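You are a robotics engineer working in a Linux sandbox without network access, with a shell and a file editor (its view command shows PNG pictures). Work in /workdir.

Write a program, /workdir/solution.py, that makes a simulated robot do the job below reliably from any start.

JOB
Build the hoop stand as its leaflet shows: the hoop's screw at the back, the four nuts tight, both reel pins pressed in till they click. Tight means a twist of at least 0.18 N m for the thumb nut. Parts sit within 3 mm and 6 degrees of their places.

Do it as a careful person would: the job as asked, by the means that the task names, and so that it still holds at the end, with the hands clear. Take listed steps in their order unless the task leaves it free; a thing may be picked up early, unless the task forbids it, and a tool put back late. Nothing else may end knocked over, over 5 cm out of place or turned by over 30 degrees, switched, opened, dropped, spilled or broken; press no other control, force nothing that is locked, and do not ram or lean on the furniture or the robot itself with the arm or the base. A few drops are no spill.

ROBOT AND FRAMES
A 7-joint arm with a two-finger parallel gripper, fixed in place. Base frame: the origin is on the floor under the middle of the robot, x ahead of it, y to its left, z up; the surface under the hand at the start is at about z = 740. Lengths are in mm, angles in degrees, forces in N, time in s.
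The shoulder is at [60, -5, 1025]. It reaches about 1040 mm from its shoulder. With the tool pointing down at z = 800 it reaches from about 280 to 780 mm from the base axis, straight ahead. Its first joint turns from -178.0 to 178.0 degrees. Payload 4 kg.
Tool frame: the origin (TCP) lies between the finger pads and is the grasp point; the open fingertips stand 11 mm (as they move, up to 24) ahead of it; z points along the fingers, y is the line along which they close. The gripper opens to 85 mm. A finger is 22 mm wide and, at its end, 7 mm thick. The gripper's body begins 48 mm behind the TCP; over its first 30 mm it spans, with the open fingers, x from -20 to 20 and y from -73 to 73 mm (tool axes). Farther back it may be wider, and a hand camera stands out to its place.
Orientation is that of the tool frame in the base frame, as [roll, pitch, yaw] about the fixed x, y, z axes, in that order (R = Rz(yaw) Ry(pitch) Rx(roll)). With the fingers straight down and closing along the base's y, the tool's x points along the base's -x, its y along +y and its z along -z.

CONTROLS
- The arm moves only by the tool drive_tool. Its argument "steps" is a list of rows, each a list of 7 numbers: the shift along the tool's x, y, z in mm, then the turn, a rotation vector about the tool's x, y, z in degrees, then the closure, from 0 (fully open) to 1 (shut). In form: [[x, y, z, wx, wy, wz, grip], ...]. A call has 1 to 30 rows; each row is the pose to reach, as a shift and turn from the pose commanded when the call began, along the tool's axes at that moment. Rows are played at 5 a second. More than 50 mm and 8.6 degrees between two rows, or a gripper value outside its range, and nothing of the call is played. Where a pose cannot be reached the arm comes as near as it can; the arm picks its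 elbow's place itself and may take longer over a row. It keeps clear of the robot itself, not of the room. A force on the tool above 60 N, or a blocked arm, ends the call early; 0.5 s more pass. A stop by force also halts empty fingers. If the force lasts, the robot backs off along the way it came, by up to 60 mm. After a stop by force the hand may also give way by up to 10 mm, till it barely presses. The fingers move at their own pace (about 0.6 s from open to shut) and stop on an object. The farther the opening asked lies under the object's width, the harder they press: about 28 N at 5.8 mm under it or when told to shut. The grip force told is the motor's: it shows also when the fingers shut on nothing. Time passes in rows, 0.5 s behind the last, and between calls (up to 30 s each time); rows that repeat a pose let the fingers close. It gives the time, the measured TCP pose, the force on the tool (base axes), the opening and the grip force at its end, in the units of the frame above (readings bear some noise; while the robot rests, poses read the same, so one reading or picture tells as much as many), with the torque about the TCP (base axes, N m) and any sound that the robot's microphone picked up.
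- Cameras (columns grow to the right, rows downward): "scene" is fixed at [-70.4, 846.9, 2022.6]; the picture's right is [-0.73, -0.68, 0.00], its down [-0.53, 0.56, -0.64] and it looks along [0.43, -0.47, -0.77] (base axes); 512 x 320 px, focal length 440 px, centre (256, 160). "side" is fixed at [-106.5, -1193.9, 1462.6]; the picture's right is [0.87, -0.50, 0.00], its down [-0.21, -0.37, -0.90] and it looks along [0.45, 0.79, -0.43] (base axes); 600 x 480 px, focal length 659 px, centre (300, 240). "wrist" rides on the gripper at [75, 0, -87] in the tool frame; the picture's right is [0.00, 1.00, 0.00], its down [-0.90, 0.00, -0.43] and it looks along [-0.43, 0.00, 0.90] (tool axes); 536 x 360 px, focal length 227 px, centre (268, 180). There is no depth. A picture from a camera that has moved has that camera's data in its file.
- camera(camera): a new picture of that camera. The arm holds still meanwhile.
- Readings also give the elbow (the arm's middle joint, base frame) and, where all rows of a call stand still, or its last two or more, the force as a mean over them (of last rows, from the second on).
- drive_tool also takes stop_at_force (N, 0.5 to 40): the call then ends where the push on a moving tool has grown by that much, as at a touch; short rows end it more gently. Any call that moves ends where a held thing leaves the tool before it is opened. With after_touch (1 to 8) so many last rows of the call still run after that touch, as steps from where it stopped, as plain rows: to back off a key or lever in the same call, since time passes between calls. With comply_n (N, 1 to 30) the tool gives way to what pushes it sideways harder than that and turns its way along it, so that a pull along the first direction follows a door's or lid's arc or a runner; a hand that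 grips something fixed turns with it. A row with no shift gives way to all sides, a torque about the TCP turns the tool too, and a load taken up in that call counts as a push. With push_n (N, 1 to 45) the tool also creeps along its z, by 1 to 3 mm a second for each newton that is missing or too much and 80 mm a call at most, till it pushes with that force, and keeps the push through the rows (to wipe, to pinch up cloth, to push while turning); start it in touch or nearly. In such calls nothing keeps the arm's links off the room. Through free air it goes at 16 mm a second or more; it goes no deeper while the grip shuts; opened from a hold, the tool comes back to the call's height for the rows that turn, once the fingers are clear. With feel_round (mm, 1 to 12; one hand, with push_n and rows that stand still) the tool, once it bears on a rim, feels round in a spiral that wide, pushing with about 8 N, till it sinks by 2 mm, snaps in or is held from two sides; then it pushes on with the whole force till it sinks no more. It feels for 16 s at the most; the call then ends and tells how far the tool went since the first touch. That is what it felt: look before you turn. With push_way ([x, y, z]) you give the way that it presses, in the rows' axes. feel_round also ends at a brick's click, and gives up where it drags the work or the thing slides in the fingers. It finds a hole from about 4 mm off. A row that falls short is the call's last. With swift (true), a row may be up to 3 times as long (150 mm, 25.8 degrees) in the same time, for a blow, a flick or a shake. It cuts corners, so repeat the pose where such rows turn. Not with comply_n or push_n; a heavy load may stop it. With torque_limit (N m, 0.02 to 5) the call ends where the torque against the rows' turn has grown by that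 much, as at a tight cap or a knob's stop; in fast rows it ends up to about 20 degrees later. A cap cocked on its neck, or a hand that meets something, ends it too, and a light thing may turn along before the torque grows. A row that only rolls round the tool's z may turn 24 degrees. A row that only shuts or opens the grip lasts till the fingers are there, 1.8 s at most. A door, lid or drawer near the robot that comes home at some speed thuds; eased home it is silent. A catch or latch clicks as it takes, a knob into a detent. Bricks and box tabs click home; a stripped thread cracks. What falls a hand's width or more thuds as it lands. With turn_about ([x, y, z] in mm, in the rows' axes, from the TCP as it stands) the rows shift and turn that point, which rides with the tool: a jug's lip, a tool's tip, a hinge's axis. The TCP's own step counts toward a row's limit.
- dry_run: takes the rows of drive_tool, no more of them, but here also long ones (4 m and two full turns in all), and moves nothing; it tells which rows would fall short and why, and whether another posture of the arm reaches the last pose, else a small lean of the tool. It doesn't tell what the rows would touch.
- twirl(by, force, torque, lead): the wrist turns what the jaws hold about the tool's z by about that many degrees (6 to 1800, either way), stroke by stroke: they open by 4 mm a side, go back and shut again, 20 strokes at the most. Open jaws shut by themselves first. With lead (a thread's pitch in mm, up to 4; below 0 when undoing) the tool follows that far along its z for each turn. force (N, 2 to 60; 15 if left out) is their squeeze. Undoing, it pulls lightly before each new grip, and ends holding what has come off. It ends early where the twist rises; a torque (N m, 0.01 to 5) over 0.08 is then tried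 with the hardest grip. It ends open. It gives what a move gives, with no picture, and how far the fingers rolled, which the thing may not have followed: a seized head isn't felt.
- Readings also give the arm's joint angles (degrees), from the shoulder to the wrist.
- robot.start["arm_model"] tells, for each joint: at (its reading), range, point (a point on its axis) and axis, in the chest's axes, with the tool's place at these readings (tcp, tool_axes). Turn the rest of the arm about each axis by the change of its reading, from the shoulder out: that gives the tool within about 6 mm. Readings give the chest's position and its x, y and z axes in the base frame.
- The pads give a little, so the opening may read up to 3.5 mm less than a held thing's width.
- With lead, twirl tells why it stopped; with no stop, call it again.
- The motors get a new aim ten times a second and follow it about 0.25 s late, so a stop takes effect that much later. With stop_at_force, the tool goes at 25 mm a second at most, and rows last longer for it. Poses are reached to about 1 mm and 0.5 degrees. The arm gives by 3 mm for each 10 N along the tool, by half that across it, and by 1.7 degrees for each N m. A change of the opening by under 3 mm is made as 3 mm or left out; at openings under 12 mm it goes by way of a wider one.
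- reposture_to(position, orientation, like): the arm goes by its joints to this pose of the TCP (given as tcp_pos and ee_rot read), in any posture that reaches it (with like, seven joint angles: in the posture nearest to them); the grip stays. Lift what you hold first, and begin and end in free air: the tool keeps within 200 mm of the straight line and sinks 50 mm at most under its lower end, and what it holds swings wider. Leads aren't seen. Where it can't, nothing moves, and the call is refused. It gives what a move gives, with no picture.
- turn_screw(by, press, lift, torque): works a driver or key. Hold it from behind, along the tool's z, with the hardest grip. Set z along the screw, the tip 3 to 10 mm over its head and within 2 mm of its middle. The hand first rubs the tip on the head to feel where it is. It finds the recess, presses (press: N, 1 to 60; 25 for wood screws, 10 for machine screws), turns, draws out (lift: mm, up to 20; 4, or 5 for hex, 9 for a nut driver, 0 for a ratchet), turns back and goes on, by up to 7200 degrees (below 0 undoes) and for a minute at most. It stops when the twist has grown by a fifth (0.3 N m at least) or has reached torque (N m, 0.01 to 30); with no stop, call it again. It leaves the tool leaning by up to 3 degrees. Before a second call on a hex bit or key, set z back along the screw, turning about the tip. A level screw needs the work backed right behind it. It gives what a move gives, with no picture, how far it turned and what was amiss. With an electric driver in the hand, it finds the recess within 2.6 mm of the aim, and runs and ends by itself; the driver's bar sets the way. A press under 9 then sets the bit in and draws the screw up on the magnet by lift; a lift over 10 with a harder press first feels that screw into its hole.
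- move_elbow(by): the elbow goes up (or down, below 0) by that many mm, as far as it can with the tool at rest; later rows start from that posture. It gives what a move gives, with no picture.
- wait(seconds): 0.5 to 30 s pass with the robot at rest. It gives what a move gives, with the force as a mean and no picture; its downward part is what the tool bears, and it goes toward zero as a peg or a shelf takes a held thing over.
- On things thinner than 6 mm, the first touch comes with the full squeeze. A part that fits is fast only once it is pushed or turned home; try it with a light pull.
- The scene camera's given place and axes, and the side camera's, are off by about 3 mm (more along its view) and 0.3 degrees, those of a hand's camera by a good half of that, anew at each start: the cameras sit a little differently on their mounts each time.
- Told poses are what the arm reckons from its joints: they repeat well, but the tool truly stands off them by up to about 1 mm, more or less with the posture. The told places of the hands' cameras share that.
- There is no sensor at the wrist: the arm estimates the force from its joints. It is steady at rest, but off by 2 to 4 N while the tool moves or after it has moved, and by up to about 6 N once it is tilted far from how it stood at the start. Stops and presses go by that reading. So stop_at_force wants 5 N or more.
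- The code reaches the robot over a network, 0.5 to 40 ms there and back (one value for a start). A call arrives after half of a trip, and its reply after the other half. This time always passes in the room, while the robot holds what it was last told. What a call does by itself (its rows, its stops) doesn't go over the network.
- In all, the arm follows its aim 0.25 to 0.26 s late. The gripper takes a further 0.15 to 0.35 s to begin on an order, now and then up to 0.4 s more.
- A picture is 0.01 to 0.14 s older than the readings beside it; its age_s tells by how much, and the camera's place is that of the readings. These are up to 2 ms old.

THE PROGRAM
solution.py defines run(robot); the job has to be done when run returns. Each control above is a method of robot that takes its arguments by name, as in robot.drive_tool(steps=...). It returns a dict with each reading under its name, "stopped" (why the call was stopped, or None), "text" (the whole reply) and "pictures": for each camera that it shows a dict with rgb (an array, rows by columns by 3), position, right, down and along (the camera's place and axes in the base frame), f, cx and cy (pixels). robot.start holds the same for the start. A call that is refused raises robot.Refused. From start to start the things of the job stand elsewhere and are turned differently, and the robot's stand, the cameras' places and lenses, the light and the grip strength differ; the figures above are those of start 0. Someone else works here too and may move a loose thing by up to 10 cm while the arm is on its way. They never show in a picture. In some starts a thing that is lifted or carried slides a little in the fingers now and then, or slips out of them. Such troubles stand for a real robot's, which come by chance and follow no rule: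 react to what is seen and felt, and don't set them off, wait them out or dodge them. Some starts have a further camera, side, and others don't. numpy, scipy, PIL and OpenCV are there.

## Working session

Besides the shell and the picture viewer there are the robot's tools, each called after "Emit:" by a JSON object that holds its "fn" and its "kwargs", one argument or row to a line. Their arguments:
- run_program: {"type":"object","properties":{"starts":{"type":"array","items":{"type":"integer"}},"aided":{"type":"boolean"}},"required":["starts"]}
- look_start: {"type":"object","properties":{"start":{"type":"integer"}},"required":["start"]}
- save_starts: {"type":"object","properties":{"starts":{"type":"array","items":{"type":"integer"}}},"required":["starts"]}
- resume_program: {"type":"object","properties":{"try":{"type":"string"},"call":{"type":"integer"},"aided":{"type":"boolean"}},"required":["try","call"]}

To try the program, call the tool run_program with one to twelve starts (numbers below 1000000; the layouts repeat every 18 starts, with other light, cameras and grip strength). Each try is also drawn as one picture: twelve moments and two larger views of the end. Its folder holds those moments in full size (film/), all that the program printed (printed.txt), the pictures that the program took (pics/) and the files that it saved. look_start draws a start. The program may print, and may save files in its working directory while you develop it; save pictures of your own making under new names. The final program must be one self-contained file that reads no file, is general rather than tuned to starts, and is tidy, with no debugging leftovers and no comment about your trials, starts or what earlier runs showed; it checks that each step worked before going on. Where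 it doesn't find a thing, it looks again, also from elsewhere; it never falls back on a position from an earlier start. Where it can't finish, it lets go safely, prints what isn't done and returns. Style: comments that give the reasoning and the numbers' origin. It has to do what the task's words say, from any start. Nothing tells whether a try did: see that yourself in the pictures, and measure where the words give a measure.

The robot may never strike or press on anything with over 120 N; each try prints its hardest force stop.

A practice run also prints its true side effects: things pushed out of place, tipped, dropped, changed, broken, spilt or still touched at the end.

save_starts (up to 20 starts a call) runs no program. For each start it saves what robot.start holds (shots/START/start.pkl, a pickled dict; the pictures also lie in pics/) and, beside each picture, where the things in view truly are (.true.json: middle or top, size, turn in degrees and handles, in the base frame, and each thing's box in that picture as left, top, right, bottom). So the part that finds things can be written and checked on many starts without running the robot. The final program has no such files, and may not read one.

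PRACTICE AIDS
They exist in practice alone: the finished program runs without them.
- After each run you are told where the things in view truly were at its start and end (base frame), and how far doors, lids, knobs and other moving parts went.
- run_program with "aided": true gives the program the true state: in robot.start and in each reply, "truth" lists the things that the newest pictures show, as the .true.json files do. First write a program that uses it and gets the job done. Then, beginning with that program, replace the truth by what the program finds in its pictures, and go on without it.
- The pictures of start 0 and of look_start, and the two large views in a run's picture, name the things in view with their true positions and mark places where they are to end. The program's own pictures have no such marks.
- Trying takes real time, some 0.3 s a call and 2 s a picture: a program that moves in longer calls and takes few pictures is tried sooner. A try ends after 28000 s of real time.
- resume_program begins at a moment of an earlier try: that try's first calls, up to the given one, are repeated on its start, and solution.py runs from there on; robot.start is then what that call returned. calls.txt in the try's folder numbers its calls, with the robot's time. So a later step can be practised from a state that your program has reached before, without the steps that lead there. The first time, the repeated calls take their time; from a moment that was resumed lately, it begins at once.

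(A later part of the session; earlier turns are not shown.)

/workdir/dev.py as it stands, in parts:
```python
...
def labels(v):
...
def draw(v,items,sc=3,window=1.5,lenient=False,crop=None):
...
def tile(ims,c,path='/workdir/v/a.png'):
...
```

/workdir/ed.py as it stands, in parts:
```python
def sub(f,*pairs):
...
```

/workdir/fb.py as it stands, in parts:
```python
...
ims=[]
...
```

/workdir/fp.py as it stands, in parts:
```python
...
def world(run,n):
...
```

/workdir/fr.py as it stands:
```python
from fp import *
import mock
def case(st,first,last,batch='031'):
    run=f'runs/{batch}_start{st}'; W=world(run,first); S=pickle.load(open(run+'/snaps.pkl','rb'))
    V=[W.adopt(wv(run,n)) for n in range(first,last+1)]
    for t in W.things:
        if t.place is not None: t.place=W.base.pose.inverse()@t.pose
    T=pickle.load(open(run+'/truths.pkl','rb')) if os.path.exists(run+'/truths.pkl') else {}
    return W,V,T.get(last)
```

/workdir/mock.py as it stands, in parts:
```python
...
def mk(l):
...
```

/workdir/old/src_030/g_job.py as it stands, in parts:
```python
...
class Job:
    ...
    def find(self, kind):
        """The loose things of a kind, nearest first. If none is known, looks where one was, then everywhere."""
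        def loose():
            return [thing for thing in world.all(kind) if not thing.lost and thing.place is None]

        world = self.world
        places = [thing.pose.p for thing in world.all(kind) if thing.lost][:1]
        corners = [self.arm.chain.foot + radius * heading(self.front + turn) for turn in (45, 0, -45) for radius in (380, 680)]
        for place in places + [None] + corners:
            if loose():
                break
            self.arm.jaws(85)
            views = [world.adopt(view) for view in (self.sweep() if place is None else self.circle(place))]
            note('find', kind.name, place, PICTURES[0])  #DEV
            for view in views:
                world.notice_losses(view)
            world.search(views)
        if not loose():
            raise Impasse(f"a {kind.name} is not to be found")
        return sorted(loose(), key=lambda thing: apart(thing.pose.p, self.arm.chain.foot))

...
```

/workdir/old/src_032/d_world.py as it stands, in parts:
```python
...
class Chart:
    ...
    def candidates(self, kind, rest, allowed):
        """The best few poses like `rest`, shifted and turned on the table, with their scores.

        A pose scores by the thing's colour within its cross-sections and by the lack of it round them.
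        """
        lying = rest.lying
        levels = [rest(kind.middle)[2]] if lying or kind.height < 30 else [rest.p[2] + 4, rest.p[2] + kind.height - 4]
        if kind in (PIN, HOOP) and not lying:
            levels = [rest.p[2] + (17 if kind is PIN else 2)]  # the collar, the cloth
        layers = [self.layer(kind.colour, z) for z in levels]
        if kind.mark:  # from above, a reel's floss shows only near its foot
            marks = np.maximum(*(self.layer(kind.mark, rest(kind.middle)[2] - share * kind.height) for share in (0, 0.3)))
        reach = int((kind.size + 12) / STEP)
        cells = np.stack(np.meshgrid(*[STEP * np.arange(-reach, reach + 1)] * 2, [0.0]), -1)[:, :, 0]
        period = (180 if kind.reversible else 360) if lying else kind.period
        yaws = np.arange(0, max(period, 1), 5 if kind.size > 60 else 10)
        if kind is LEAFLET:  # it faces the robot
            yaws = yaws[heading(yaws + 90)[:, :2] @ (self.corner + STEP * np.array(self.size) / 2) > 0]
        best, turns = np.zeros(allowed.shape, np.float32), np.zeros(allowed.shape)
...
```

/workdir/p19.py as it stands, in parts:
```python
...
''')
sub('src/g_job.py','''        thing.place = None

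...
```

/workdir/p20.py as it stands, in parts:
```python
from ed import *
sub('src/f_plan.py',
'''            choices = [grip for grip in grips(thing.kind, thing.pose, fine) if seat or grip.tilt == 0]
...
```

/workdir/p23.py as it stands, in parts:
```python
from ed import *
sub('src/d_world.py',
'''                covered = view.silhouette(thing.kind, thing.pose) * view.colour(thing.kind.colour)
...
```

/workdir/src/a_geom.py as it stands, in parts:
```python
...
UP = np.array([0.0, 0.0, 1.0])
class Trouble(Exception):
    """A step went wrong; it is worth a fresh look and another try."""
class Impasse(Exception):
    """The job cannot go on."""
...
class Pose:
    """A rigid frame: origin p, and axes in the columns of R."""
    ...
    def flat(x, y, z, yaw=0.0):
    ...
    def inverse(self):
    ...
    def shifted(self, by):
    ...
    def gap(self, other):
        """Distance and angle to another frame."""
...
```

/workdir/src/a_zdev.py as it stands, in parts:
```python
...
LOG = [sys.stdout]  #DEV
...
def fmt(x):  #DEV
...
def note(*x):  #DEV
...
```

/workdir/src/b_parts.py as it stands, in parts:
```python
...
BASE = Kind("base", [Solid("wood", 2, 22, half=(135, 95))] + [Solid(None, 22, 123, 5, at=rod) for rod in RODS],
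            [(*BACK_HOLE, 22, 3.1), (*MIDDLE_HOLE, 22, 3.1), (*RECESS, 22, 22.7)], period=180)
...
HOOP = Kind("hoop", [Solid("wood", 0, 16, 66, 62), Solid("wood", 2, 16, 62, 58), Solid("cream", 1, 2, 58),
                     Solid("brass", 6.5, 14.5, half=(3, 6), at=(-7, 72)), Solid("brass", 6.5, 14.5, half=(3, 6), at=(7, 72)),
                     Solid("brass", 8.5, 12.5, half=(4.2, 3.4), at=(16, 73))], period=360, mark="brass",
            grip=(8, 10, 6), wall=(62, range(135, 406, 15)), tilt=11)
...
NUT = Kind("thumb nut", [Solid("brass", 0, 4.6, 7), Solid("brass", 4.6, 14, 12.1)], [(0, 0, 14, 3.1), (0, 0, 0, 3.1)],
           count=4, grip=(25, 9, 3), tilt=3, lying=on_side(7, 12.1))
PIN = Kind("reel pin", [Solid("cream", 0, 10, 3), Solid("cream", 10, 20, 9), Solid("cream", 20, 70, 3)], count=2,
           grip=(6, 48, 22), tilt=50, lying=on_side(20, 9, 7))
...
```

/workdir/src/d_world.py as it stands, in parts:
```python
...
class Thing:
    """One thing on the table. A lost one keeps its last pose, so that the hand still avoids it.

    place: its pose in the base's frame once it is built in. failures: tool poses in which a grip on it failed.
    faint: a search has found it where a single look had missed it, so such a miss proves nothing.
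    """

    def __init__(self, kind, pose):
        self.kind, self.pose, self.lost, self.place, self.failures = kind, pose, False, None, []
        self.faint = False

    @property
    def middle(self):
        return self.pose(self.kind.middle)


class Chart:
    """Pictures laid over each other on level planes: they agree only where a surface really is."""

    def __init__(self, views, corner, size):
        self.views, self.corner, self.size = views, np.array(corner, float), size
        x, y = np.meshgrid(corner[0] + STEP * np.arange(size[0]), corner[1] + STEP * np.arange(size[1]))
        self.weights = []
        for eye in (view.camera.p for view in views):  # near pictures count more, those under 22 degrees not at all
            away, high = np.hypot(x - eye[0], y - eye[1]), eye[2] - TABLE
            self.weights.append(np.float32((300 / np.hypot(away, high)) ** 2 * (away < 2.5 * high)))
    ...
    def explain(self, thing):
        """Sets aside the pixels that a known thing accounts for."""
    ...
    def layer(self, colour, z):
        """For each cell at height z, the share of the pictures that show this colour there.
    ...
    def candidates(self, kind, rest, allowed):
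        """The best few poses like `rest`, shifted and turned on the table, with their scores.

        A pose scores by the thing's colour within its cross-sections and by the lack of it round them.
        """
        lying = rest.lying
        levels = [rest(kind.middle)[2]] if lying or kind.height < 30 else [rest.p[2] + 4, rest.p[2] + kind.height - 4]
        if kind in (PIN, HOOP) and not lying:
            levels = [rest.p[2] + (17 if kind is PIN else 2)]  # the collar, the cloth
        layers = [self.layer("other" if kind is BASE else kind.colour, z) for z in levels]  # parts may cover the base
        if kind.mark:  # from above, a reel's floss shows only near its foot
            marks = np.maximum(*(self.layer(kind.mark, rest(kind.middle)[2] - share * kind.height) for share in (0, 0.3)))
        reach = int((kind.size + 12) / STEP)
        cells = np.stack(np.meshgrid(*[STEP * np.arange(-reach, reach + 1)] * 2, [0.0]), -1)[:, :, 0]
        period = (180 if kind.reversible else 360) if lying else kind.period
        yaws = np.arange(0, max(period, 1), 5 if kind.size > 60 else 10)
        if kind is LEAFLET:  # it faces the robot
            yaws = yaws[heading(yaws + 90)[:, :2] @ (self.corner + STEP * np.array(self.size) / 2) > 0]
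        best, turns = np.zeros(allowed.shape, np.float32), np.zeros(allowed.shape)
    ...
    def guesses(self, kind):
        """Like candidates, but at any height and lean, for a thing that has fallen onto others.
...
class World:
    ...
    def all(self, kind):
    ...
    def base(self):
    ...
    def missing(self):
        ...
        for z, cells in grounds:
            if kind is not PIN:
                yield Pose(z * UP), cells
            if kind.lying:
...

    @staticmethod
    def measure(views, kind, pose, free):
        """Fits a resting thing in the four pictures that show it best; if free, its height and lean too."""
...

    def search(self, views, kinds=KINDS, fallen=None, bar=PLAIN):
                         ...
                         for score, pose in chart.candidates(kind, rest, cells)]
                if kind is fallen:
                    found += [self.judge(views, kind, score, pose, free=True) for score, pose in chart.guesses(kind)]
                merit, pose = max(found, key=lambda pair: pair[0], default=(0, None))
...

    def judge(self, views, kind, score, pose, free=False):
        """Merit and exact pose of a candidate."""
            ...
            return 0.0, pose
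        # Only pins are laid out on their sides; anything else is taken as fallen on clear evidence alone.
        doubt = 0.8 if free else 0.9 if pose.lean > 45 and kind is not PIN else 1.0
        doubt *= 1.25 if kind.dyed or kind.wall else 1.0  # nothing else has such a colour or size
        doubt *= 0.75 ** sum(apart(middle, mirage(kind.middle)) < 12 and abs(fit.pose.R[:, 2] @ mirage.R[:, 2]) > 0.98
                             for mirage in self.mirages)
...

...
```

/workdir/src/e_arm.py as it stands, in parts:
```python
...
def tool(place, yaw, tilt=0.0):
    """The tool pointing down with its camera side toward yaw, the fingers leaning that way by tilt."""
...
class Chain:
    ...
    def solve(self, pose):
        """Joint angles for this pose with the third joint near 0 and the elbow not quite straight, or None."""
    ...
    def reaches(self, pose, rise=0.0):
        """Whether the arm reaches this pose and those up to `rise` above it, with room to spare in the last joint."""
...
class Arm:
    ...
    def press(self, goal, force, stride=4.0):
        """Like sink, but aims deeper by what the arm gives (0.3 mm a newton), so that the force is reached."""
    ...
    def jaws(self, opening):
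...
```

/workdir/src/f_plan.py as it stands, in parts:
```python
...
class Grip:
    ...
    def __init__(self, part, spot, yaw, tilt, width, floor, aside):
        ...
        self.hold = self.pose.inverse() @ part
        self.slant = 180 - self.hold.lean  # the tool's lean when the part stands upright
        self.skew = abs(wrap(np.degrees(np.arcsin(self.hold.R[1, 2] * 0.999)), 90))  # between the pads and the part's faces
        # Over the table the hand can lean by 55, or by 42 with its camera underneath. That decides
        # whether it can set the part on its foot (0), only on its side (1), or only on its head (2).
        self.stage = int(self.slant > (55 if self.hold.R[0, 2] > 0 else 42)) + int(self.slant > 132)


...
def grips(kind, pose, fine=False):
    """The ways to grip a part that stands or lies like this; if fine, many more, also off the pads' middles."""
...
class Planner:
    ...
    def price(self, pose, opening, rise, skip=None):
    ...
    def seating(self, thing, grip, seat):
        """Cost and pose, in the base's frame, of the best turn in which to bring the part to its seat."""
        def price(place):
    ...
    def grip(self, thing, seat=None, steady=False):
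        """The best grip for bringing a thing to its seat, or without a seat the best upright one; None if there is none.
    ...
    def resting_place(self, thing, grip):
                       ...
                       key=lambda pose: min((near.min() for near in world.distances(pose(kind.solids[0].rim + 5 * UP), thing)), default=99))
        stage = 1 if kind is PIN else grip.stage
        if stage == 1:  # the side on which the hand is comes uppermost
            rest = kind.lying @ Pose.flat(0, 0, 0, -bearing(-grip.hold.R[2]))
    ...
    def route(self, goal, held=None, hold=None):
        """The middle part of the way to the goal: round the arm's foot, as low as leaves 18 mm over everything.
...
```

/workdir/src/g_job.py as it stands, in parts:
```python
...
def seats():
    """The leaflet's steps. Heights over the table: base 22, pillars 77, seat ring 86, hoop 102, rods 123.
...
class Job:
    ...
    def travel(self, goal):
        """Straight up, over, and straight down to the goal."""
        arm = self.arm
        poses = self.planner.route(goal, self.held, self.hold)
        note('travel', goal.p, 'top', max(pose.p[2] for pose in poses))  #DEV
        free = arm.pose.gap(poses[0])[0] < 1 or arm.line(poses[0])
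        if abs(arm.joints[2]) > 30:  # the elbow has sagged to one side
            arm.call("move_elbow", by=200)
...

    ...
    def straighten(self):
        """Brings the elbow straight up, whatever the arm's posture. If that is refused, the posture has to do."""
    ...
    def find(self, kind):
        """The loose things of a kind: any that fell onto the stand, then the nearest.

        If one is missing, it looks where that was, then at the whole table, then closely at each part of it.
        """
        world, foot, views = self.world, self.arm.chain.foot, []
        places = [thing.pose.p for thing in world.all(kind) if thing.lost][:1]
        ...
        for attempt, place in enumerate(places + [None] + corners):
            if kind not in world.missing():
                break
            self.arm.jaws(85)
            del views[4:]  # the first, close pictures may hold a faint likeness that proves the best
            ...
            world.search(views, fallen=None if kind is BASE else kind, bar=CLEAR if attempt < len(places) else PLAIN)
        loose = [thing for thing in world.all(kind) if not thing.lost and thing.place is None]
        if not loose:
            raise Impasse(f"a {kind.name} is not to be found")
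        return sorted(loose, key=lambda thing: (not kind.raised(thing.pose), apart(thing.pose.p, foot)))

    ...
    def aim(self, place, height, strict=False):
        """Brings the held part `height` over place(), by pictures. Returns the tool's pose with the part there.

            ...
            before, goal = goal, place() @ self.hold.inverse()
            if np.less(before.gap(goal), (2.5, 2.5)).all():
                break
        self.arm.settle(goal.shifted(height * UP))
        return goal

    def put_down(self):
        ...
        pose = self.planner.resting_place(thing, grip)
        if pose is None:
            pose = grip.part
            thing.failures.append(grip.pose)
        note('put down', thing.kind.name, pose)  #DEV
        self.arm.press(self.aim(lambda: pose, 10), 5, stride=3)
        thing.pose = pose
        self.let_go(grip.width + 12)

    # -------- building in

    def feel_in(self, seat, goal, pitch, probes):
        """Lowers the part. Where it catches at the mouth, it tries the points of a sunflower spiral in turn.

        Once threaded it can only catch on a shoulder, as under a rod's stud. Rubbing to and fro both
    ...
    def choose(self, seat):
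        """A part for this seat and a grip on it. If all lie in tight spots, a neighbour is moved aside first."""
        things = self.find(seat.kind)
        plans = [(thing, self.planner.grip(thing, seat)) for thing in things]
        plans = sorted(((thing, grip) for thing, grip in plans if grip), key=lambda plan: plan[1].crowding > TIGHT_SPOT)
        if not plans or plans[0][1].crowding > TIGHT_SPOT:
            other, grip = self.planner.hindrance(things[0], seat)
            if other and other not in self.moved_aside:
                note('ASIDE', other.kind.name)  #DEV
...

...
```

```bash
cd /workdir; export OMP_NUM_THREADS=1; cat > p24.py <<'EOF'
from ed import *
sub('src/d_world.py',
'''        layers = [self.layer("other" if kind is BASE else kind.colour, z) for z in levels]  # parts may cover the base
''','''        layers = [self.layer(kind.colour, z) for z in levels]
''',
'''                if kind is fallen:
                    found +=''','''                if kind is BASE:
                    found += [self.judge(views, kind, score, pose) for score, pose in self.under_rings(chart)]
                elif kind is fallen:
                    found +=''',
'''    @staticmethod
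    def measure(''','''    def under_rings(self, chart):
        """Candidates for the base by the rings that are built in, as these hide half of its board."""
        for ring in self.things:
            if ring.place and ring.kind.wall:
                for score, pose in chart.candidates(ring.kind, Pose(ring.pose.p[2] * UP), self.table):
                    for turn in range(0, 360, ring.kind.period):
                        yield score, pose @ Pose.flat(0, 0, 0, turn) @ ring.place.inverse()

    @staticmethod
    def measure(''',
'''        # Only pins are laid out on their sides; anything else is taken as fallen on clear evidence alone.
        doubt = 0.8 if free else 0.9 if pose.lean > 45 and kind is not PIN else 1.0
        doubt *= 1.25 if kind.dyed or kind.wall else 1.0  # nothing else has such a colour or size
''','''        # Only pins are laid out on their sides; other small things are taken as fallen on clear evidence alone.
        doubt = 1.0 if kind.wall else 0.8 if free else 0.9 if pose.lean > 45 and kind is not PIN else 1.0
        doubt *= 1.25 if kind.dyed else 1.0  # nothing else has its colour
''')
sub('src/f_plan.py',
'''        self.slant = 180 - self.hold.lean  # the tool's lean when the part stands upright
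''','',
'''        # Over the table the hand can lean by 55, or by 42 with its camera underneath. That decides
        # whether it can set the part on its foot (0), only on its side (1), or only on its head (2).
        self.stage = int(self.slant > (55 if self.hold.R[0, 2] > 0 else 42)) + int(self.slant > 132)
''','''
    @property
    def slant(self):
        """The tool's lean when the part stands upright."""
        return 180 - self.hold.lean

    @property
    def stage(self):
        """Whether the hand can set the part on its foot (0), only on its side (1), or only on its head (2).

        Over the table it can lean by 55, or by 42 with its camera underneath.
        """
        return int(self.slant > (55 if self.hold.R[0, 2] > 0 else 42)) + int(self.slant > 132)
''',
'''        stage = 1 if kind is PIN else grip.stage
''','''        stage = 1 if kind is PIN else grip.stage if kind.lying else 0
''')
sub('src/g_job.py',
'''        arm = self.arm
        poses = self.planner.route(goal, self.held, self.hold)
''','''        arm = self.arm
        if arm.joints[5] < -40:  # the wrist has flipped over, which costs the last joint its range
            self.straighten()
        poses = self.planner.route(goal, self.held, self.hold)
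''',
'''            if np.less(before.gap(goal), (2.5, 2.5)).all():
                break
        self.arm.settle''','''            if np.less(before.gap(goal), (2.5, 2.5)).all():
                break
            if self.planner.price(goal.shifted(height * UP), self.arm.width, 0, self.held) == np.inf:
                raise Trouble(f"the {self.held.kind.name} has swung too far in the fingers")
        self.arm.settle''',
'''        if pose is None:
            pose = grip.part
            thing.failures.append(grip.pose)
        note('put down', thing.kind.name, pose)  #DEV
        self.arm.press(self.aim(lambda: pose, 10), 5, stride=3)
        thing.pose = pose
''','''        note('put down', thing.kind.name, pose)  #DEV
        if pose:
            goal = self.aim(lambda: pose, 10)
        else:
            goal, pose = grip.pose, grip.part
            thing.failures.append(goal)
            self.travel(goal.shifted(25 * UP))
        self.arm.press(goal, 5, stride=3)
        thing.pose = pose
''',
'''        things = self.find(seat.kind)
        plans =''','''        things = self.find(seat.kind)
        for nut, stud in itertools.product(things, self.seats):  # pulling it off again would lift the whole stand
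            if nut.kind is stud.kind is NUT and not stud.part and np.linalg.norm(self.world.base.pose(stud.pose.p) - nut.pose.p) < 3:
                stud.part, nut.place = nut, stud.pose
                raise Trouble("a thumb nut has dropped onto a stud and is left there")
        plans =''',
'''        If one is missing, it looks where that was, then at the whole table, then closely at each part of it.
        """
''','''        If one is missing, it looks where that was, then at the whole table, then, unless there is
        another to go on with, closely at each part of the table.
        """
        def loose():
            return [thing for thing in world.all(kind) if not thing.lost and thing.place is None]

''',
'''            if kind not in world.missing():
                break
            self.arm.jaws(85)''','''            if kind not in world.missing() or (attempt > len(places) and loose()):
                break
            self.arm.jaws(85)''',
'''        loose = [thing for thing in world.all(kind) if not thing.lost and thing.place is None]
        if not loose:
            raise Impasse(f"a {kind.name} is not to be found")
        return sorted(loose, key''','''        if not loose():
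            raise Impasse(f"a {kind.name} is not to be found")
        return sorted(loose(), key''')
EOF
python p24.py; python fb.py | sort -r | head -8; python fr5.py 4 5 7 | cut -c1-120
cat > j6.py <<'EOF'
from mock import *
import mock
LOG[0]=None
for l in (0,5,6,8,13,17):
    W,P=mk(l); out=[]
    for t in W.all(PIN):
        for g in grips(PIN,t.pose):
            if g.tilt>=50 and P.chain.reaches(g.pose,120): out.append(int(P.chain.solve(g.pose)[5]))
    for seat in seats()[11:13]:
        g=next(g for g in grips(PIN,Pose([500,0,740])@PIN.lying) if g.tilt==50); c,pl=P.seating(None,g,seat)
        if pl: out.append(('seat',int(P.chain.solve(W.base.pose@pl@g.hold.inverse())[5])))
    print(l,out)
print(P.chain.solve(tool([522.9,112.8,914.4],38.87,50)),P.chain.solve(tool([484,81,956],38.87,50)),P.chain.range)
EOF
python j6.py
```

```text
true 0.67779632721202 812 <532.2 140.6 740.0 y-102.2 l0.0>
true 0.67779632721202 812 <532.2 140.6 740.0 y-102.2 l0.0>
0.74 0.81 <533.1 140.6 740.0 y-100.0 l0.0> <532.2 140.6 740.0 y-102.2 l0.0>
0.74 0.80 <533.1 140.6 740.0 y-100.0 l0.0> <532.2 140.6 740.0 y-102.2 l0.0>
0.40 0.81 <546.9 219.4 740.0 y80.0 l0.0> <549.6 220.2 740.0 y-102.2 l0.0>
0.40 0.80 <546.9 219.4 740.0 y80.0 l0.0> <549.5 218.6 740.0 y-102.4 l0.0>
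0.37 0.81 <579.4 173.1 740.0 y-10.0 l0.0> <580.0 172.3 740.0 y-11.5 l0.0>
0.37 0.80 <579.4 173.1 740.0 y-10.0 l0.0> <580.0 172.3 740.0 y-11.5 l0.0>
316 seat ring [505.0, 146.0, 766.0] 10 -94.0 3s -> [504.17 145.68 766.12] l10
   m0.77 free sc0.67 [504.17 145.68 766.12] l10 y-4 0.87 1494
   m0.76 free sc0.67 [504.17 145.68 766.12] l10 y-4 0.87 1494
   m0.76 free sc0.66 [504.17 145.68 766.12] l10 y176 0.87 1494
   m0.75 free sc0.65 [504.17 145.68 766.12] l10 y-4 0.87 1494
      grip (array([567.6 , 159.  , 788.89]), -10, 18.5, 38.5, np.float64(0.3), 1, 1)
318 hoop [618.0, 87.0, 817.0] 55 -148.0 5s -> [580.20 134.90 8.00] l0
   m0.34 free sc0.48 [616.51 84.07 799.09] l59 y-138 0.27 378
   m0.33 free sc0.48 [610.82 93.04 806.33] l56 y6 0.24 344
   m0.32 free sc0.47 [621.44 86.89 794.83] l54 y-144 0.23 338
   m0.29 free sc0.50 [604.38 85.83 850.86] l64 y85 0.19 244
313 seat ring [551.0, 95.0, 833.0] 66 -83.0 3s -> [550.79 93.82 833.05] l66
   m0.69 free sc0.57 [550.79 93.82 833.05] l66 y-83 0.83 1181
   m0.69 free sc0.57 [550.79 93.82 833.05] l66 y97 0.83 1181
   m0.68 free sc0.56 [550.79 93.82 833.05] l66 y-83 0.83 1177
   m0.68 free sc0.55 [550.79 93.82 833.05] l66 y97 0.83 1177
      grip (array([523.02, 112.25, 914.35]), 50, 18.5, 38.5, np.float64(0.2), 51, 39)Traceback (most recent call last):
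  File "/workdir/j6.py", line 10, in <module>
    g=next(g for g in grips(PIN,Pose([500,0,740])@PIN.lying) if g.tilt==50); c,pl=P.seating(None,g,seat)
                                                                                  ~~~~~~~~~^^^^^^^^^^^^^
  File "/workdir/src/f_plan.py", line 149, in seating
    places = [seat.pose @ Pose.flat(0, 0, 0, turn) for turn in range(0, 360, thing.kind.period or 15)]
                                                                             ^^^^^^^^^^
AttributeError: 'NoneType' object has no attribute 'kind'
```

```bash
cd /workdir; export OMP_NUM_THREADS=1; sed -i 's/P.seating(None,g,seat)/P.seating(W.all(PIN)[0],g,seat)/' j6.py; python j6.py
cat > fh.py <<'EOF'
from fr import *
LOG[0]=None
W,V,T=case(318,43,46,'032'); print([t for t in T if 'embro' in t['name']])
ch=Chart(V,W.corner,W.size)
for t in W.things:
    if not t.lost: ch.explain(t)
best=None
for sc,p in ch.guesses(HOOP):
    out=[]
    for i in range(6):
        f=W.measure(V,HOOP,p,True); p=f.pose; out.append('%.2f'%f.share)
    print('%.2f'%sc,out,fmt(p(HOOP.middle+[0,6,0])),'l%.0f y%.0f'%(p.lean,p.yaw))
    if not best or f.share>best.share: best=f
tile([draw(v,[(HOOP,best.pose)],sc=1.5,lenient=True) for v in V]+[cv2.resize(labels(v)*np.uint8(u[...,None]>.5),None,fx=1.5,fy=1.5) for v,u in zip(V,ch.unexplained)][:4],4)
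EOF
python fh.py
```

```text
0 [52, 53, 73, 69, 80, 74, 69, 81, ('seat', 105), ('seat', 105)]
5 [('seat', 92), ('seat', 101)]
6 [95, 89, 103, 96, 90, 104, ('seat', 95), ('seat', 103)]
8 [('seat', 93), ('seat', 97)]
13 [54, 63, 71, 72, 81, 83, 92, 92, 103, 101, 95, 86, 96, 76, 85, 65, 74, 56, ('seat', 91), ('seat', 67)]
17 [102, 96, 103, 97, ('seat', 89), ('seat', 98)]
[  -7.57   24.25   -0.01  135.74 -116.44   38.31  156.42] [-16.06  14.08  -0.   138.21 -98.24  39.31 143.08] [[-175.  175.]
 [-126.  126.]
 [-175.  175.]
 [   2.  145.]
 [-175.  175.]
 [-117.  117.]
 [-175.  175.]]
[{'name': 'embroidery hoop', 'centre': [618.0, 87.0, 817.0], 'size': [132.0, 144.0, 16.0], 'yaw': -148.0, 'tilt': 55, 'foot_top_z': [734.0, 900.0]}]
0.88 ['0.00', '0.00', '0.00', '0.00', '0.00', '0.00'] [352.72 302.90 863.84] l43 y-141
0.86 ['0.06', '0.00', '0.00', '0.00', '0.00', '0.00'] [359.82 312.23 862.33] l39 y175
0.86 ['0.07', '0.11', '0.09', '0.10', '0.08', '0.05'] [369.82 288.13 874.67] l42 y-75
0.85 ['0.06', '0.00', '0.00', '0.00', '0.00', '0.00'] [347.53 303.89 858.82] l48 y61
0.85 ['0.04', '0.04', '0.05', '0.03', '0.03', '0.05'] [353.78 311.96 849.08] l60 y179
0.82 ['0.03', '0.05', '0.05', '0.05', '0.04', '0.06'] [365.53 309.94 863.88] l32 y-115
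```

View /workdir/v/a.png

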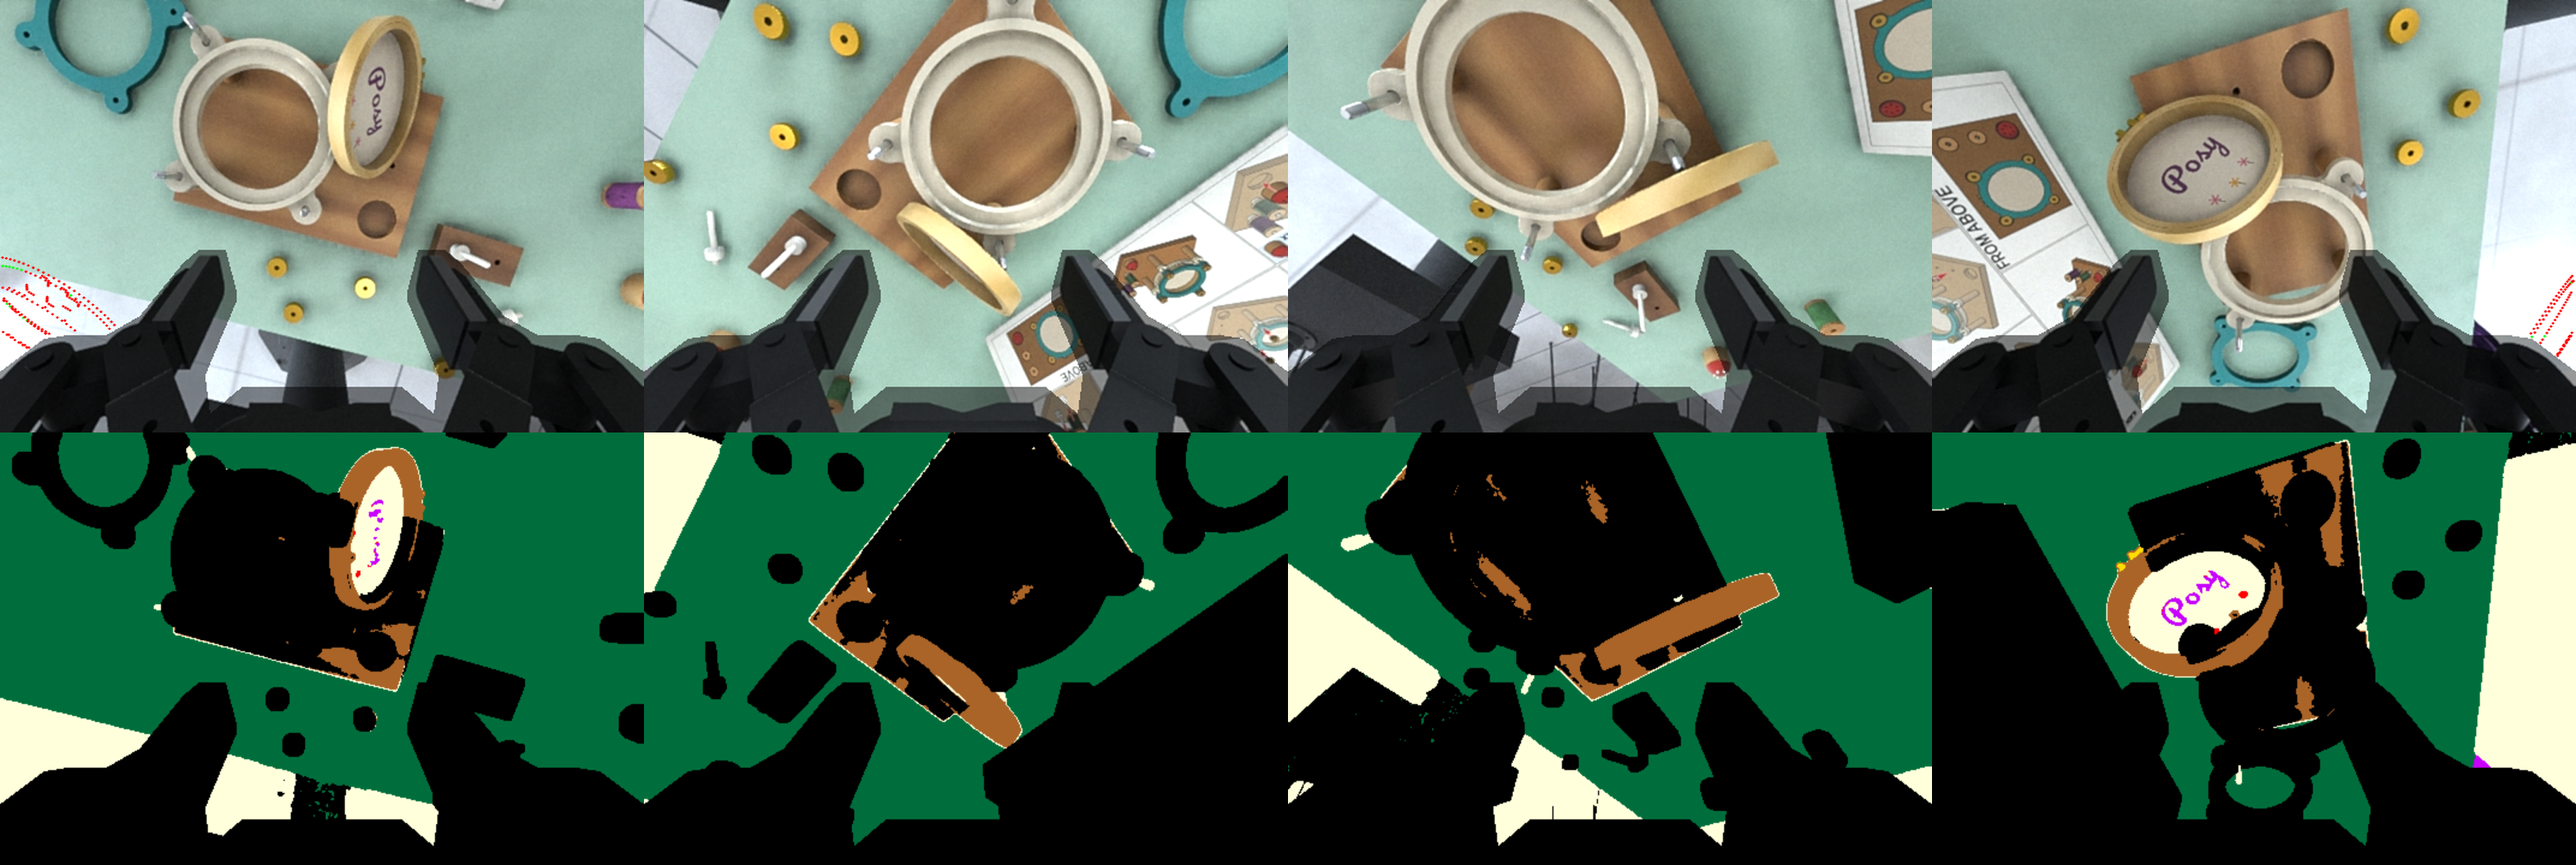

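```bash
cd /workdir; ls; wc -l src/*; cat mk.sh
```

```text
bl.py
bl2.py
cf.py
dev.py
drop.py
ed.py
elib.py
fb.py
fg.py
fg2.py
fg3.py
fg4.py
fg5.py
fg6.py
fh.py
fp.py
fr.py
fr1.py
fr2.py
fr3.py
fr4.py
fr5.py
gs.py
hl.py
hy.py
hy2.py
hy3.py
hy4.py
hy5.py
j6.py
last.sh
lg.py
lk.py
lk2.py
mk.sh
mock.py
mock2.py
mock3.py
mont.py
nutfit.py
nv.py
nv2.py
nv3.py
old
p1.py
p10.py
p11.py
p12.py
p13.py
p14.py
p15.py
p16.py
p17.py
p18.py
p19.py
p2.py
p20.py
p21.py
p22.py
p23.py
p24.py
p3.py
p4.py
p5.py
p6.py
p7.py
p8.py
p9.py
pics
pins.py
pins2.py
pins3.py
pins4.py
pins5.py
rg.py
runs
shots
sl.py
slips.py
solution.py
src
st.sh
start0
t1.py
t2.py
t3.py
tools_common.py
v
zf.py
  104 src/a_geom.py
   20 src/a_zdev.py
  157 src/b_parts.py
  246 src/c_view.py
  342 src/d_world.py
  179 src/e_arm.py
  270 src/f_plan.py
  522 src/g_job.py
 1840 total
#!/bin/bash
# mk.sh final | mk.sh 'python set expr for SKIP'
cd /workdir
if [ "$1" = final ]; then cat src/*.py | grep -v '#DEV$' > solution.py
else cat src/*.py > solution.py; echo "SKIP.update(${1:-()})" >> solution.py; fi
python -c "import ast;ast.parse(open('solution.py').read())" && wc -l solution.py
```

```bash
cd /workdir; cat src/a_geom.py src/a_zdev.py src/b_parts.py
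```

```text
"""Builds the hoop stand in the order of its leaflet.

The hand camera surveys the table and keeps a model of every thing on it. Each part is gripped
where that model leaves room, measured again in the fingers over its place, and lowered by feel.
Lengths are in mm, angles in degrees, forces in N.
"""
import contextlib
import functools
import itertools

import cv2
import numpy as np
from scipy.ndimage import map_coordinates
from scipy.spatial.transform import Rotation

TABLE = 740.0
UP = np.array([0.0, 0.0, 1.0])


class Trouble(Exception):
    """A step went wrong; it is worth a fresh look and another try."""


class Impasse(Exception):
    """The job cannot go on."""


# ---------------------------------------------------------------- geometry

def rot(vector):
    """Rotation matrix of a rotation vector."""
    return cv2.Rodrigues(np.radians(np.asarray(vector, float)))[0]


def rotvec(matrix):
    return Rotation.from_matrix(matrix).as_rotvec(degrees=True)


def wrap(angle, period=360.0):
    return (angle + period / 2) % period - period / 2


def heading(angle):
    angle = np.radians(angle)
    return np.stack([np.cos(angle), np.sin(angle), 0 * angle], -1)


def bearing(vector):
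    return float(np.degrees(np.arctan2(vector[1], vector[0])))


def apart(a, b):
    """Distance between two places as seen from above."""
    return float(np.hypot(a[0] - b[0], a[1] - b[1]))


class Pose:
    """A rigid frame: origin p, and axes in the columns of R."""

    def __init__(self, p, R=None):
        self.p = np.array(p, float)
        self.R = np.eye(3) if R is None else np.array(R, float)

    @staticmethod
    def flat(x, y, z, yaw=0.0):
        return Pose([x, y, z], rot([0, 0, yaw]))

    def __call__(self, points):
        return np.asarray(points, float) @ self.R.T + self.p

    def __matmul__(self, other):
        return Pose(self(other.p), self.R @ other.R)

    def inverse(self):
        return Pose(-self.R.T @ self.p, self.R.T)

    def shifted(self, by):
        return Pose(self.p + by, self.R)

    def stepped(self, step):
        """This frame after a shift and a turn (six numbers) along its own axes."""
        return self @ Pose(step[:3], rot(step[3:]))

    def step_to(self, other):
        between = self.inverse() @ other
        return np.r_[between.p, rotvec(between.R)]

    def gap(self, other):
        """Distance and angle to another frame."""
        step = self.step_to(other)
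        return np.linalg.norm(step[:3]), np.linalg.norm(step[3:])

    @property
    def yaw(self):
        return bearing(self.R[:, 0])

    @property
    def lean(self):
        """Angle between the frame's z and the vertical."""
        return float(np.degrees(np.arccos(np.clip(self.R[2, 2], -1, 1))))

    @property
    def lying(self):
        return 45 < self.lean < 135
import sys, pickle, time  #DEV
LOG = [sys.stdout]  #DEV
CLOCK = [0.0]  #DEV
def fmt(x):  #DEV
    if isinstance(x, Pose): return '<%.1f %.1f %.1f y%.1f l%.1f>' % (*x.p, x.yaw, x.lean)  #DEV
    if isinstance(x, np.ndarray): return '[' + ' '.join('%.2f' % v for v in x.ravel()) + ']'  #DEV
    if isinstance(x, (float, np.floating)): return '%.2f' % x  #DEV
    return str(x)  #DEV
def note(*x):  #DEV
    if LOG[0]: print('%.0f' % CLOCK[0], *map(fmt, x), file=LOG[0], flush=True)  #DEV
MERITS = []  #DEV
PICTURES, CALLS, SNAPS, SKIP = [0], [0], {}, set()  #DEV
def trace(control, arguments, reply):  #DEV
    CLOCK[0] = reply['time']; CALLS[0] += 1  #DEV
    options = {k: v for k, v in arguments.items() if k != 'steps'}  #DEV
    if control != 'wait': note('      .', CALLS[0], control[:5], len(arguments.get('steps', '')), options or '', reply['tcp_pos'], reply['ee_rot'], 'F', reply['wrist_force'], 'w', reply['grip_width'], 'j3,7', reply['joint angles'][2], reply['joint angles'][6], (reply['stopped'] or '')[:70], reply.get('heard') or '', reply.get('fingers rolled', ''))  #DEV
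def snapshot(job):  #DEV
    SNAPS[PICTURES[0]] = dict(tcp=(job.arm.pose.p, job.arm.pose.R), w=job.arm.width, mount=job.world.mount, mat=job.world.mat, held=job.held and job.held.kind.name, hold=job.held and (job.grip.hold.p, job.grip.hold.R),  #DEV
        things=[(t.kind.name, t.pose.p, t.pose.R, t.lost, t.place is not None) for t in job.world.things])  #DEV
    if LOG[0] not in (None, sys.stdout): pickle.dump(SNAPS, open('snaps.pkl', 'wb'))  #DEV


# ---------------------------------------------------------------- shapes of the parts

class Solid:
    """An upright prism in a part's frame: round, perhaps with a bore, or oblong with these half sides."""

    def __init__(self, colour, low, high, radius=0.0, bore=0.0, half=None, at=(0, 0)):
        self.colour, self.low, self.high, self.radius, self.bore = colour, low, high, radius, bore
        self.half, self.at = half, np.r_[at, 0.0]
        if half is None:
            self.outward = heading(np.linspace(0, 360, max(24, int(1.6 * radius)), endpoint=False))
            self.rim = self.corners = self.at + radius * self.outward
            self.inner = self.at + bore * self.outward
            if bore:
                self.rim, self.outward = np.vstack([self.rim, self.inner]), np.vstack([self.outward, -self.outward])
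        else:
            sides = [(angle, along) for angle in (0, 90, 180, 270)
                     for length in [half[angle % 180 == 0]] for along in np.linspace(-length, length, int(length / 2) + 4)[1:-1]]
            angles, along = np.array(sides).T
            self.outward = heading(angles)
            self.rim = self.at + self.outward * np.r_[half, 0] + heading(angles + 90) * along[:, None]
            self.corners = self.at + np.array([[1, 1, 0], [-1, 1, 0], [-1, -1, 0], [1, -1, 0]]) * np.r_[half, 0]

    def distance(self, points):
        """From each point to the surface; below zero inside."""
        x, y, z = np.moveaxis(points - self.at, -1, 0)
        gaps = [np.maximum(self.low - z, z - self.high)]
        if self.half is not None:
            gaps += [np.abs(x) - self.half[0], np.abs(y) - self.half[1]]
        else:
            r = np.hypot(x, y)
            gaps.append(np.maximum(r - self.radius, self.bore - r) if self.bore else r - self.radius)
        return np.linalg.norm(np.maximum(gaps, 0), axis=0) + np.minimum(np.max(gaps, 0), 0)

    def ends(self, plan):
        return np.array([plan + self.low * UP, plan + self.high * UP])

    def outline(self, eye):
        """Rows of (point, way out of the material, way along the edge) on the outline seen from eye.

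        An edge belongs to the outline where just one of its two faces is turned to the eye.
        """
        facing = ((eye - self.rim) * self.outward).sum(1) > 0
        rows = []
        for z, side in ((self.high, 1), (self.low, -1)):
            rim = np.stack([self.rim + z * UP, self.outward + side * UP, np.cross(UP, self.outward)], 1)
            rows += list(rim[facing != (side * (eye[2] - z) > 0)])
        if self.half is None and apart(eye, self.at) > self.radius:
            spread = np.degrees(np.arccos(self.radius / apart(eye, self.at)))
            for way in heading(bearing(eye - self.at) + np.array([spread, -spread])):
                rows += [[self.at + self.radius * way + z * UP, way, UP] for z in np.arange(self.low + 2, self.high - 1, 2.5)]
        return np.reshape(rows, (-1, 3, 3))


class Kind:
    """A kind of thing: its solids, the mouths (x, y, z, radius) of its holes, and how it is handled.

    period: the turn about its z after which it looks the same, 0 if it is round. mark: a colour
    that tells it from others. grip: width and height of the place to pinch, and the height under
    which the fingertips may not go. wall: for a ring, the radius of that place and its bearings.
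    tilt: how far the hand may lean when it puts the part in. lying: its pose on its side.
    reversible: either end may be its foot.
    """

    def __init__(self, name, solids, holes=(), count=1, period=0, mark=None, grip=None, wall=None,
                 tilt=0, lying=None, reversible=False):
        self.name, self.solids, self.count, self.period, self.mark = name, solids, count, period, mark
        self.grip, self.wall, self.tilt, self.lying, self.reversible = grip, wall, tilt, lying, reversible
        self.holes = [Solid(None, z, z, radius, at=(x, y)) for x, y, z, radius in holes]
        self.colours = sorted({solid.colour for solid in solids if solid.colour})
        self.colour, self.dyed = "+".join(self.colours), mark in ("green", "purple", "red")
        self.height = max(solid.high for solid in solids if solid.colour)
        self.middle = UP * self.height / 2
        self.inverted = Pose(self.height * UP, rot([180, 0, 0]))
        self.points = np.vstack([end for solid in solids for end in solid.ends(solid.corners)])
        self.size = np.linalg.norm(self.points - self.middle, axis=1).max()
        # Random points in its body and in the air 3 to 8 from it. sign: a colour, and where it shows and doesn't.
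        self.cloud = np.random.default_rng(0).uniform(self.points.min(0) - 8, self.points.max(0) + 8, (30000, 3))
        self.core = self.inside(self.colours)
        self.sign = self.colour, self.core, self.cloud[np.abs(self.distance(self.cloud) - 5.5) < 2.5][:120]

    def distance(self, points, colours=None):
        return np.min([solid.distance(points) for solid in self.solids if colours is None or solid.colour in colours], 0)

    def inside(self, colours):
        return self.cloud[self.distance(self.cloud, colours) < 0][:100]

    def contains(self, points):
        """Whether each point is in its body and not in line with one of its holes."""
        return np.all([self.distance(points, self.colours) < 0]
                      + [np.hypot(*(points - hole.at).T[:2]) > hole.radius for hole in self.holes], 0)

    def ground(self, pose):
        """Height of its lowest point in this pose."""
        return pose(self.points)[:, 2].min()

    def raised(self, pose):
        """Whether it rests on something as high as the base, and so is not seen against the mat."""
        return self.ground(pose) > TABLE + 15


def on_side(height, radius, slope=0.0):
    """A round part lying along x with its foot ahead, the axis sloping down from the foot."""
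    R = rot([0, -90 - slope, 0])
    return Pose(UP * radius - R[:, 2] * height, R)


def ring(name, colour, bore, hole, wall, rim=()):
    solids = [Solid(colour, 0, 9, 74, bore), *rim] + [Solid(colour, 0, 9, 14, at=lug) for lug in LUGS]
    return Kind(name, solids, [(*lug, 9, hole) for lug in LUGS], period=90, grip=(74 - bore, 4, 2), tilt=3,
                wall=(wall, [side + off for side in (0, 90, 180, 270) for off in (0, -14, 14)]))


def reel(colour):
    solids = [Solid("wood", 0, 4, 16), Solid(colour, 4, 38, 15.5), Solid("wood", 38, 42, 16)]
    return Kind(colour + " reel", solids, [(0, 0, 42, 3.8), (0, 0, 0, 3.8)], mark=colour, grip=(32, 30, 8), tilt=21,
                lying=on_side(21, 16), reversible=True)


# The kit's sizes, measured in close pictures. In the base's frame x runs toward the reels and y
# to the back; its board stands on feet. The rods are 6 thick; they are given as 10 so that no
# point of the hand misses them.
LUGS = [(60, 60), (-60, -60), (-60, 60), (60, -60)]
MIDDLE = np.array([-40, 0])
RODS = MIDDLE + LUGS
BACK_HOLE, MIDDLE_HOLE, RECESS = (100, 62), (100, 8), (100, -56)

# The leaflet is known by its foot, at y = 0; it leans back by 29 degrees, here as six steps.
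LEAFLET = Kind("leaflet", [Solid("other", 0, 2, half=(210, 30), at=(0, 30))]
               + [Solid(None, 0, 45 * k + 45, half=(210, 120 - 12.5 * k), at=(0, 120 + 12.5 * k)) for k in range(6)],
               period=360)
BASE = Kind("base", [Solid("wood", 2, 22, half=(135, 95))] + [Solid(None, 22, 123, 5, at=rod) for rod in RODS],
            [(*BACK_HOLE, 22, 3.1), (*MIDDLE_HOLE, 22, 3.1), (*RECESS, 22, 22.7)], period=180)
BLOCK = Kind("pin block", [Solid("wood", 0, 20, half=(50, 25))], [(-25, 0, 20, 3.6), (25, 0, 20, 3.6)], period=180,
             grip=(50, 10, 6))
SEAT = ring("seat ring", "cream", 55.5, 3.55, 64.75, [Solid("cream", 0, 13, 74, 68.4)])
CLAMP = ring("clamp ring", "teal", 58.5, 3.65, 66.25)
HOOP = Kind("hoop", [Solid("wood", 0, 16, 66, 62), Solid("wood", 2, 16, 62, 58), Solid("cream", 1, 2, 58),
                     Solid("brass", 6.5, 14.5, half=(3, 6), at=(-7, 72)), Solid("brass", 6.5, 14.5, half=(3, 6), at=(7, 72)),
                     Solid("brass", 8.5, 12.5, half=(4.2, 3.4), at=(16, 73))], period=360, mark="brass",
            grip=(8, 10, 6), wall=(62, range(135, 406, 15)), tilt=11)
HOOP.sign = "cream", HOOP.inside(["cream"]), HOOP.inside(["wood"])  # its rim is lost against the board, its cloth is not
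HOOP_SCREW = np.vstack([solid.at + 0.7 * (solid.rim - solid.at) + 12 * UP for solid in HOOP.solids if solid.colour == "brass"])
PILLAR = Kind("pillar", [Solid("wood", 0, 55, 11.7)], [(0, 0, 55, 3.45), (0, 0, 0, 3.45)], count=4,
              grip=(24, 44, 8), tilt=11, lying=on_side(27.5, 12), reversible=True)
NUT = Kind("thumb nut", [Solid("brass", 0, 4.6, 7), Solid("brass", 4.6, 14, 12.1)], [(0, 0, 14, 3.1), (0, 0, 0, 3.1)],
           count=4, grip=(25, 9, 3), tilt=3, lying=on_side(7, 12.1))
PIN = Kind("reel pin", [Solid("cream", 0, 10, 3), Solid("cream", 10, 20, 9), Solid("cream", 20, 70, 3)], count=2,
           grip=(6, 48, 22), tilt=50, lying=on_side(20, 9, 7))
GREEN, PURPLE = reel("green"), reel("purple")
CUSHION = Kind("pincushion", [Solid("wood", 0, 22, 22)]
               + [Solid("red", 22, 22 + z, 21 * np.sqrt(1 - (z / 18) ** 2)) for z in (3, 7, 11, 14, 16.5)],
               mark="red", grip=(44, 20, 13), tilt=21, lying=on_side(11, 22))

# Large things are looked for first, so that their pixels cannot be taken for small ones.
KINDS = [BASE, LEAFLET, HOOP, SEAT, CLAMP, BLOCK, CUSHION, GREEN, PURPLE, PILLAR, NUT, PIN]
```

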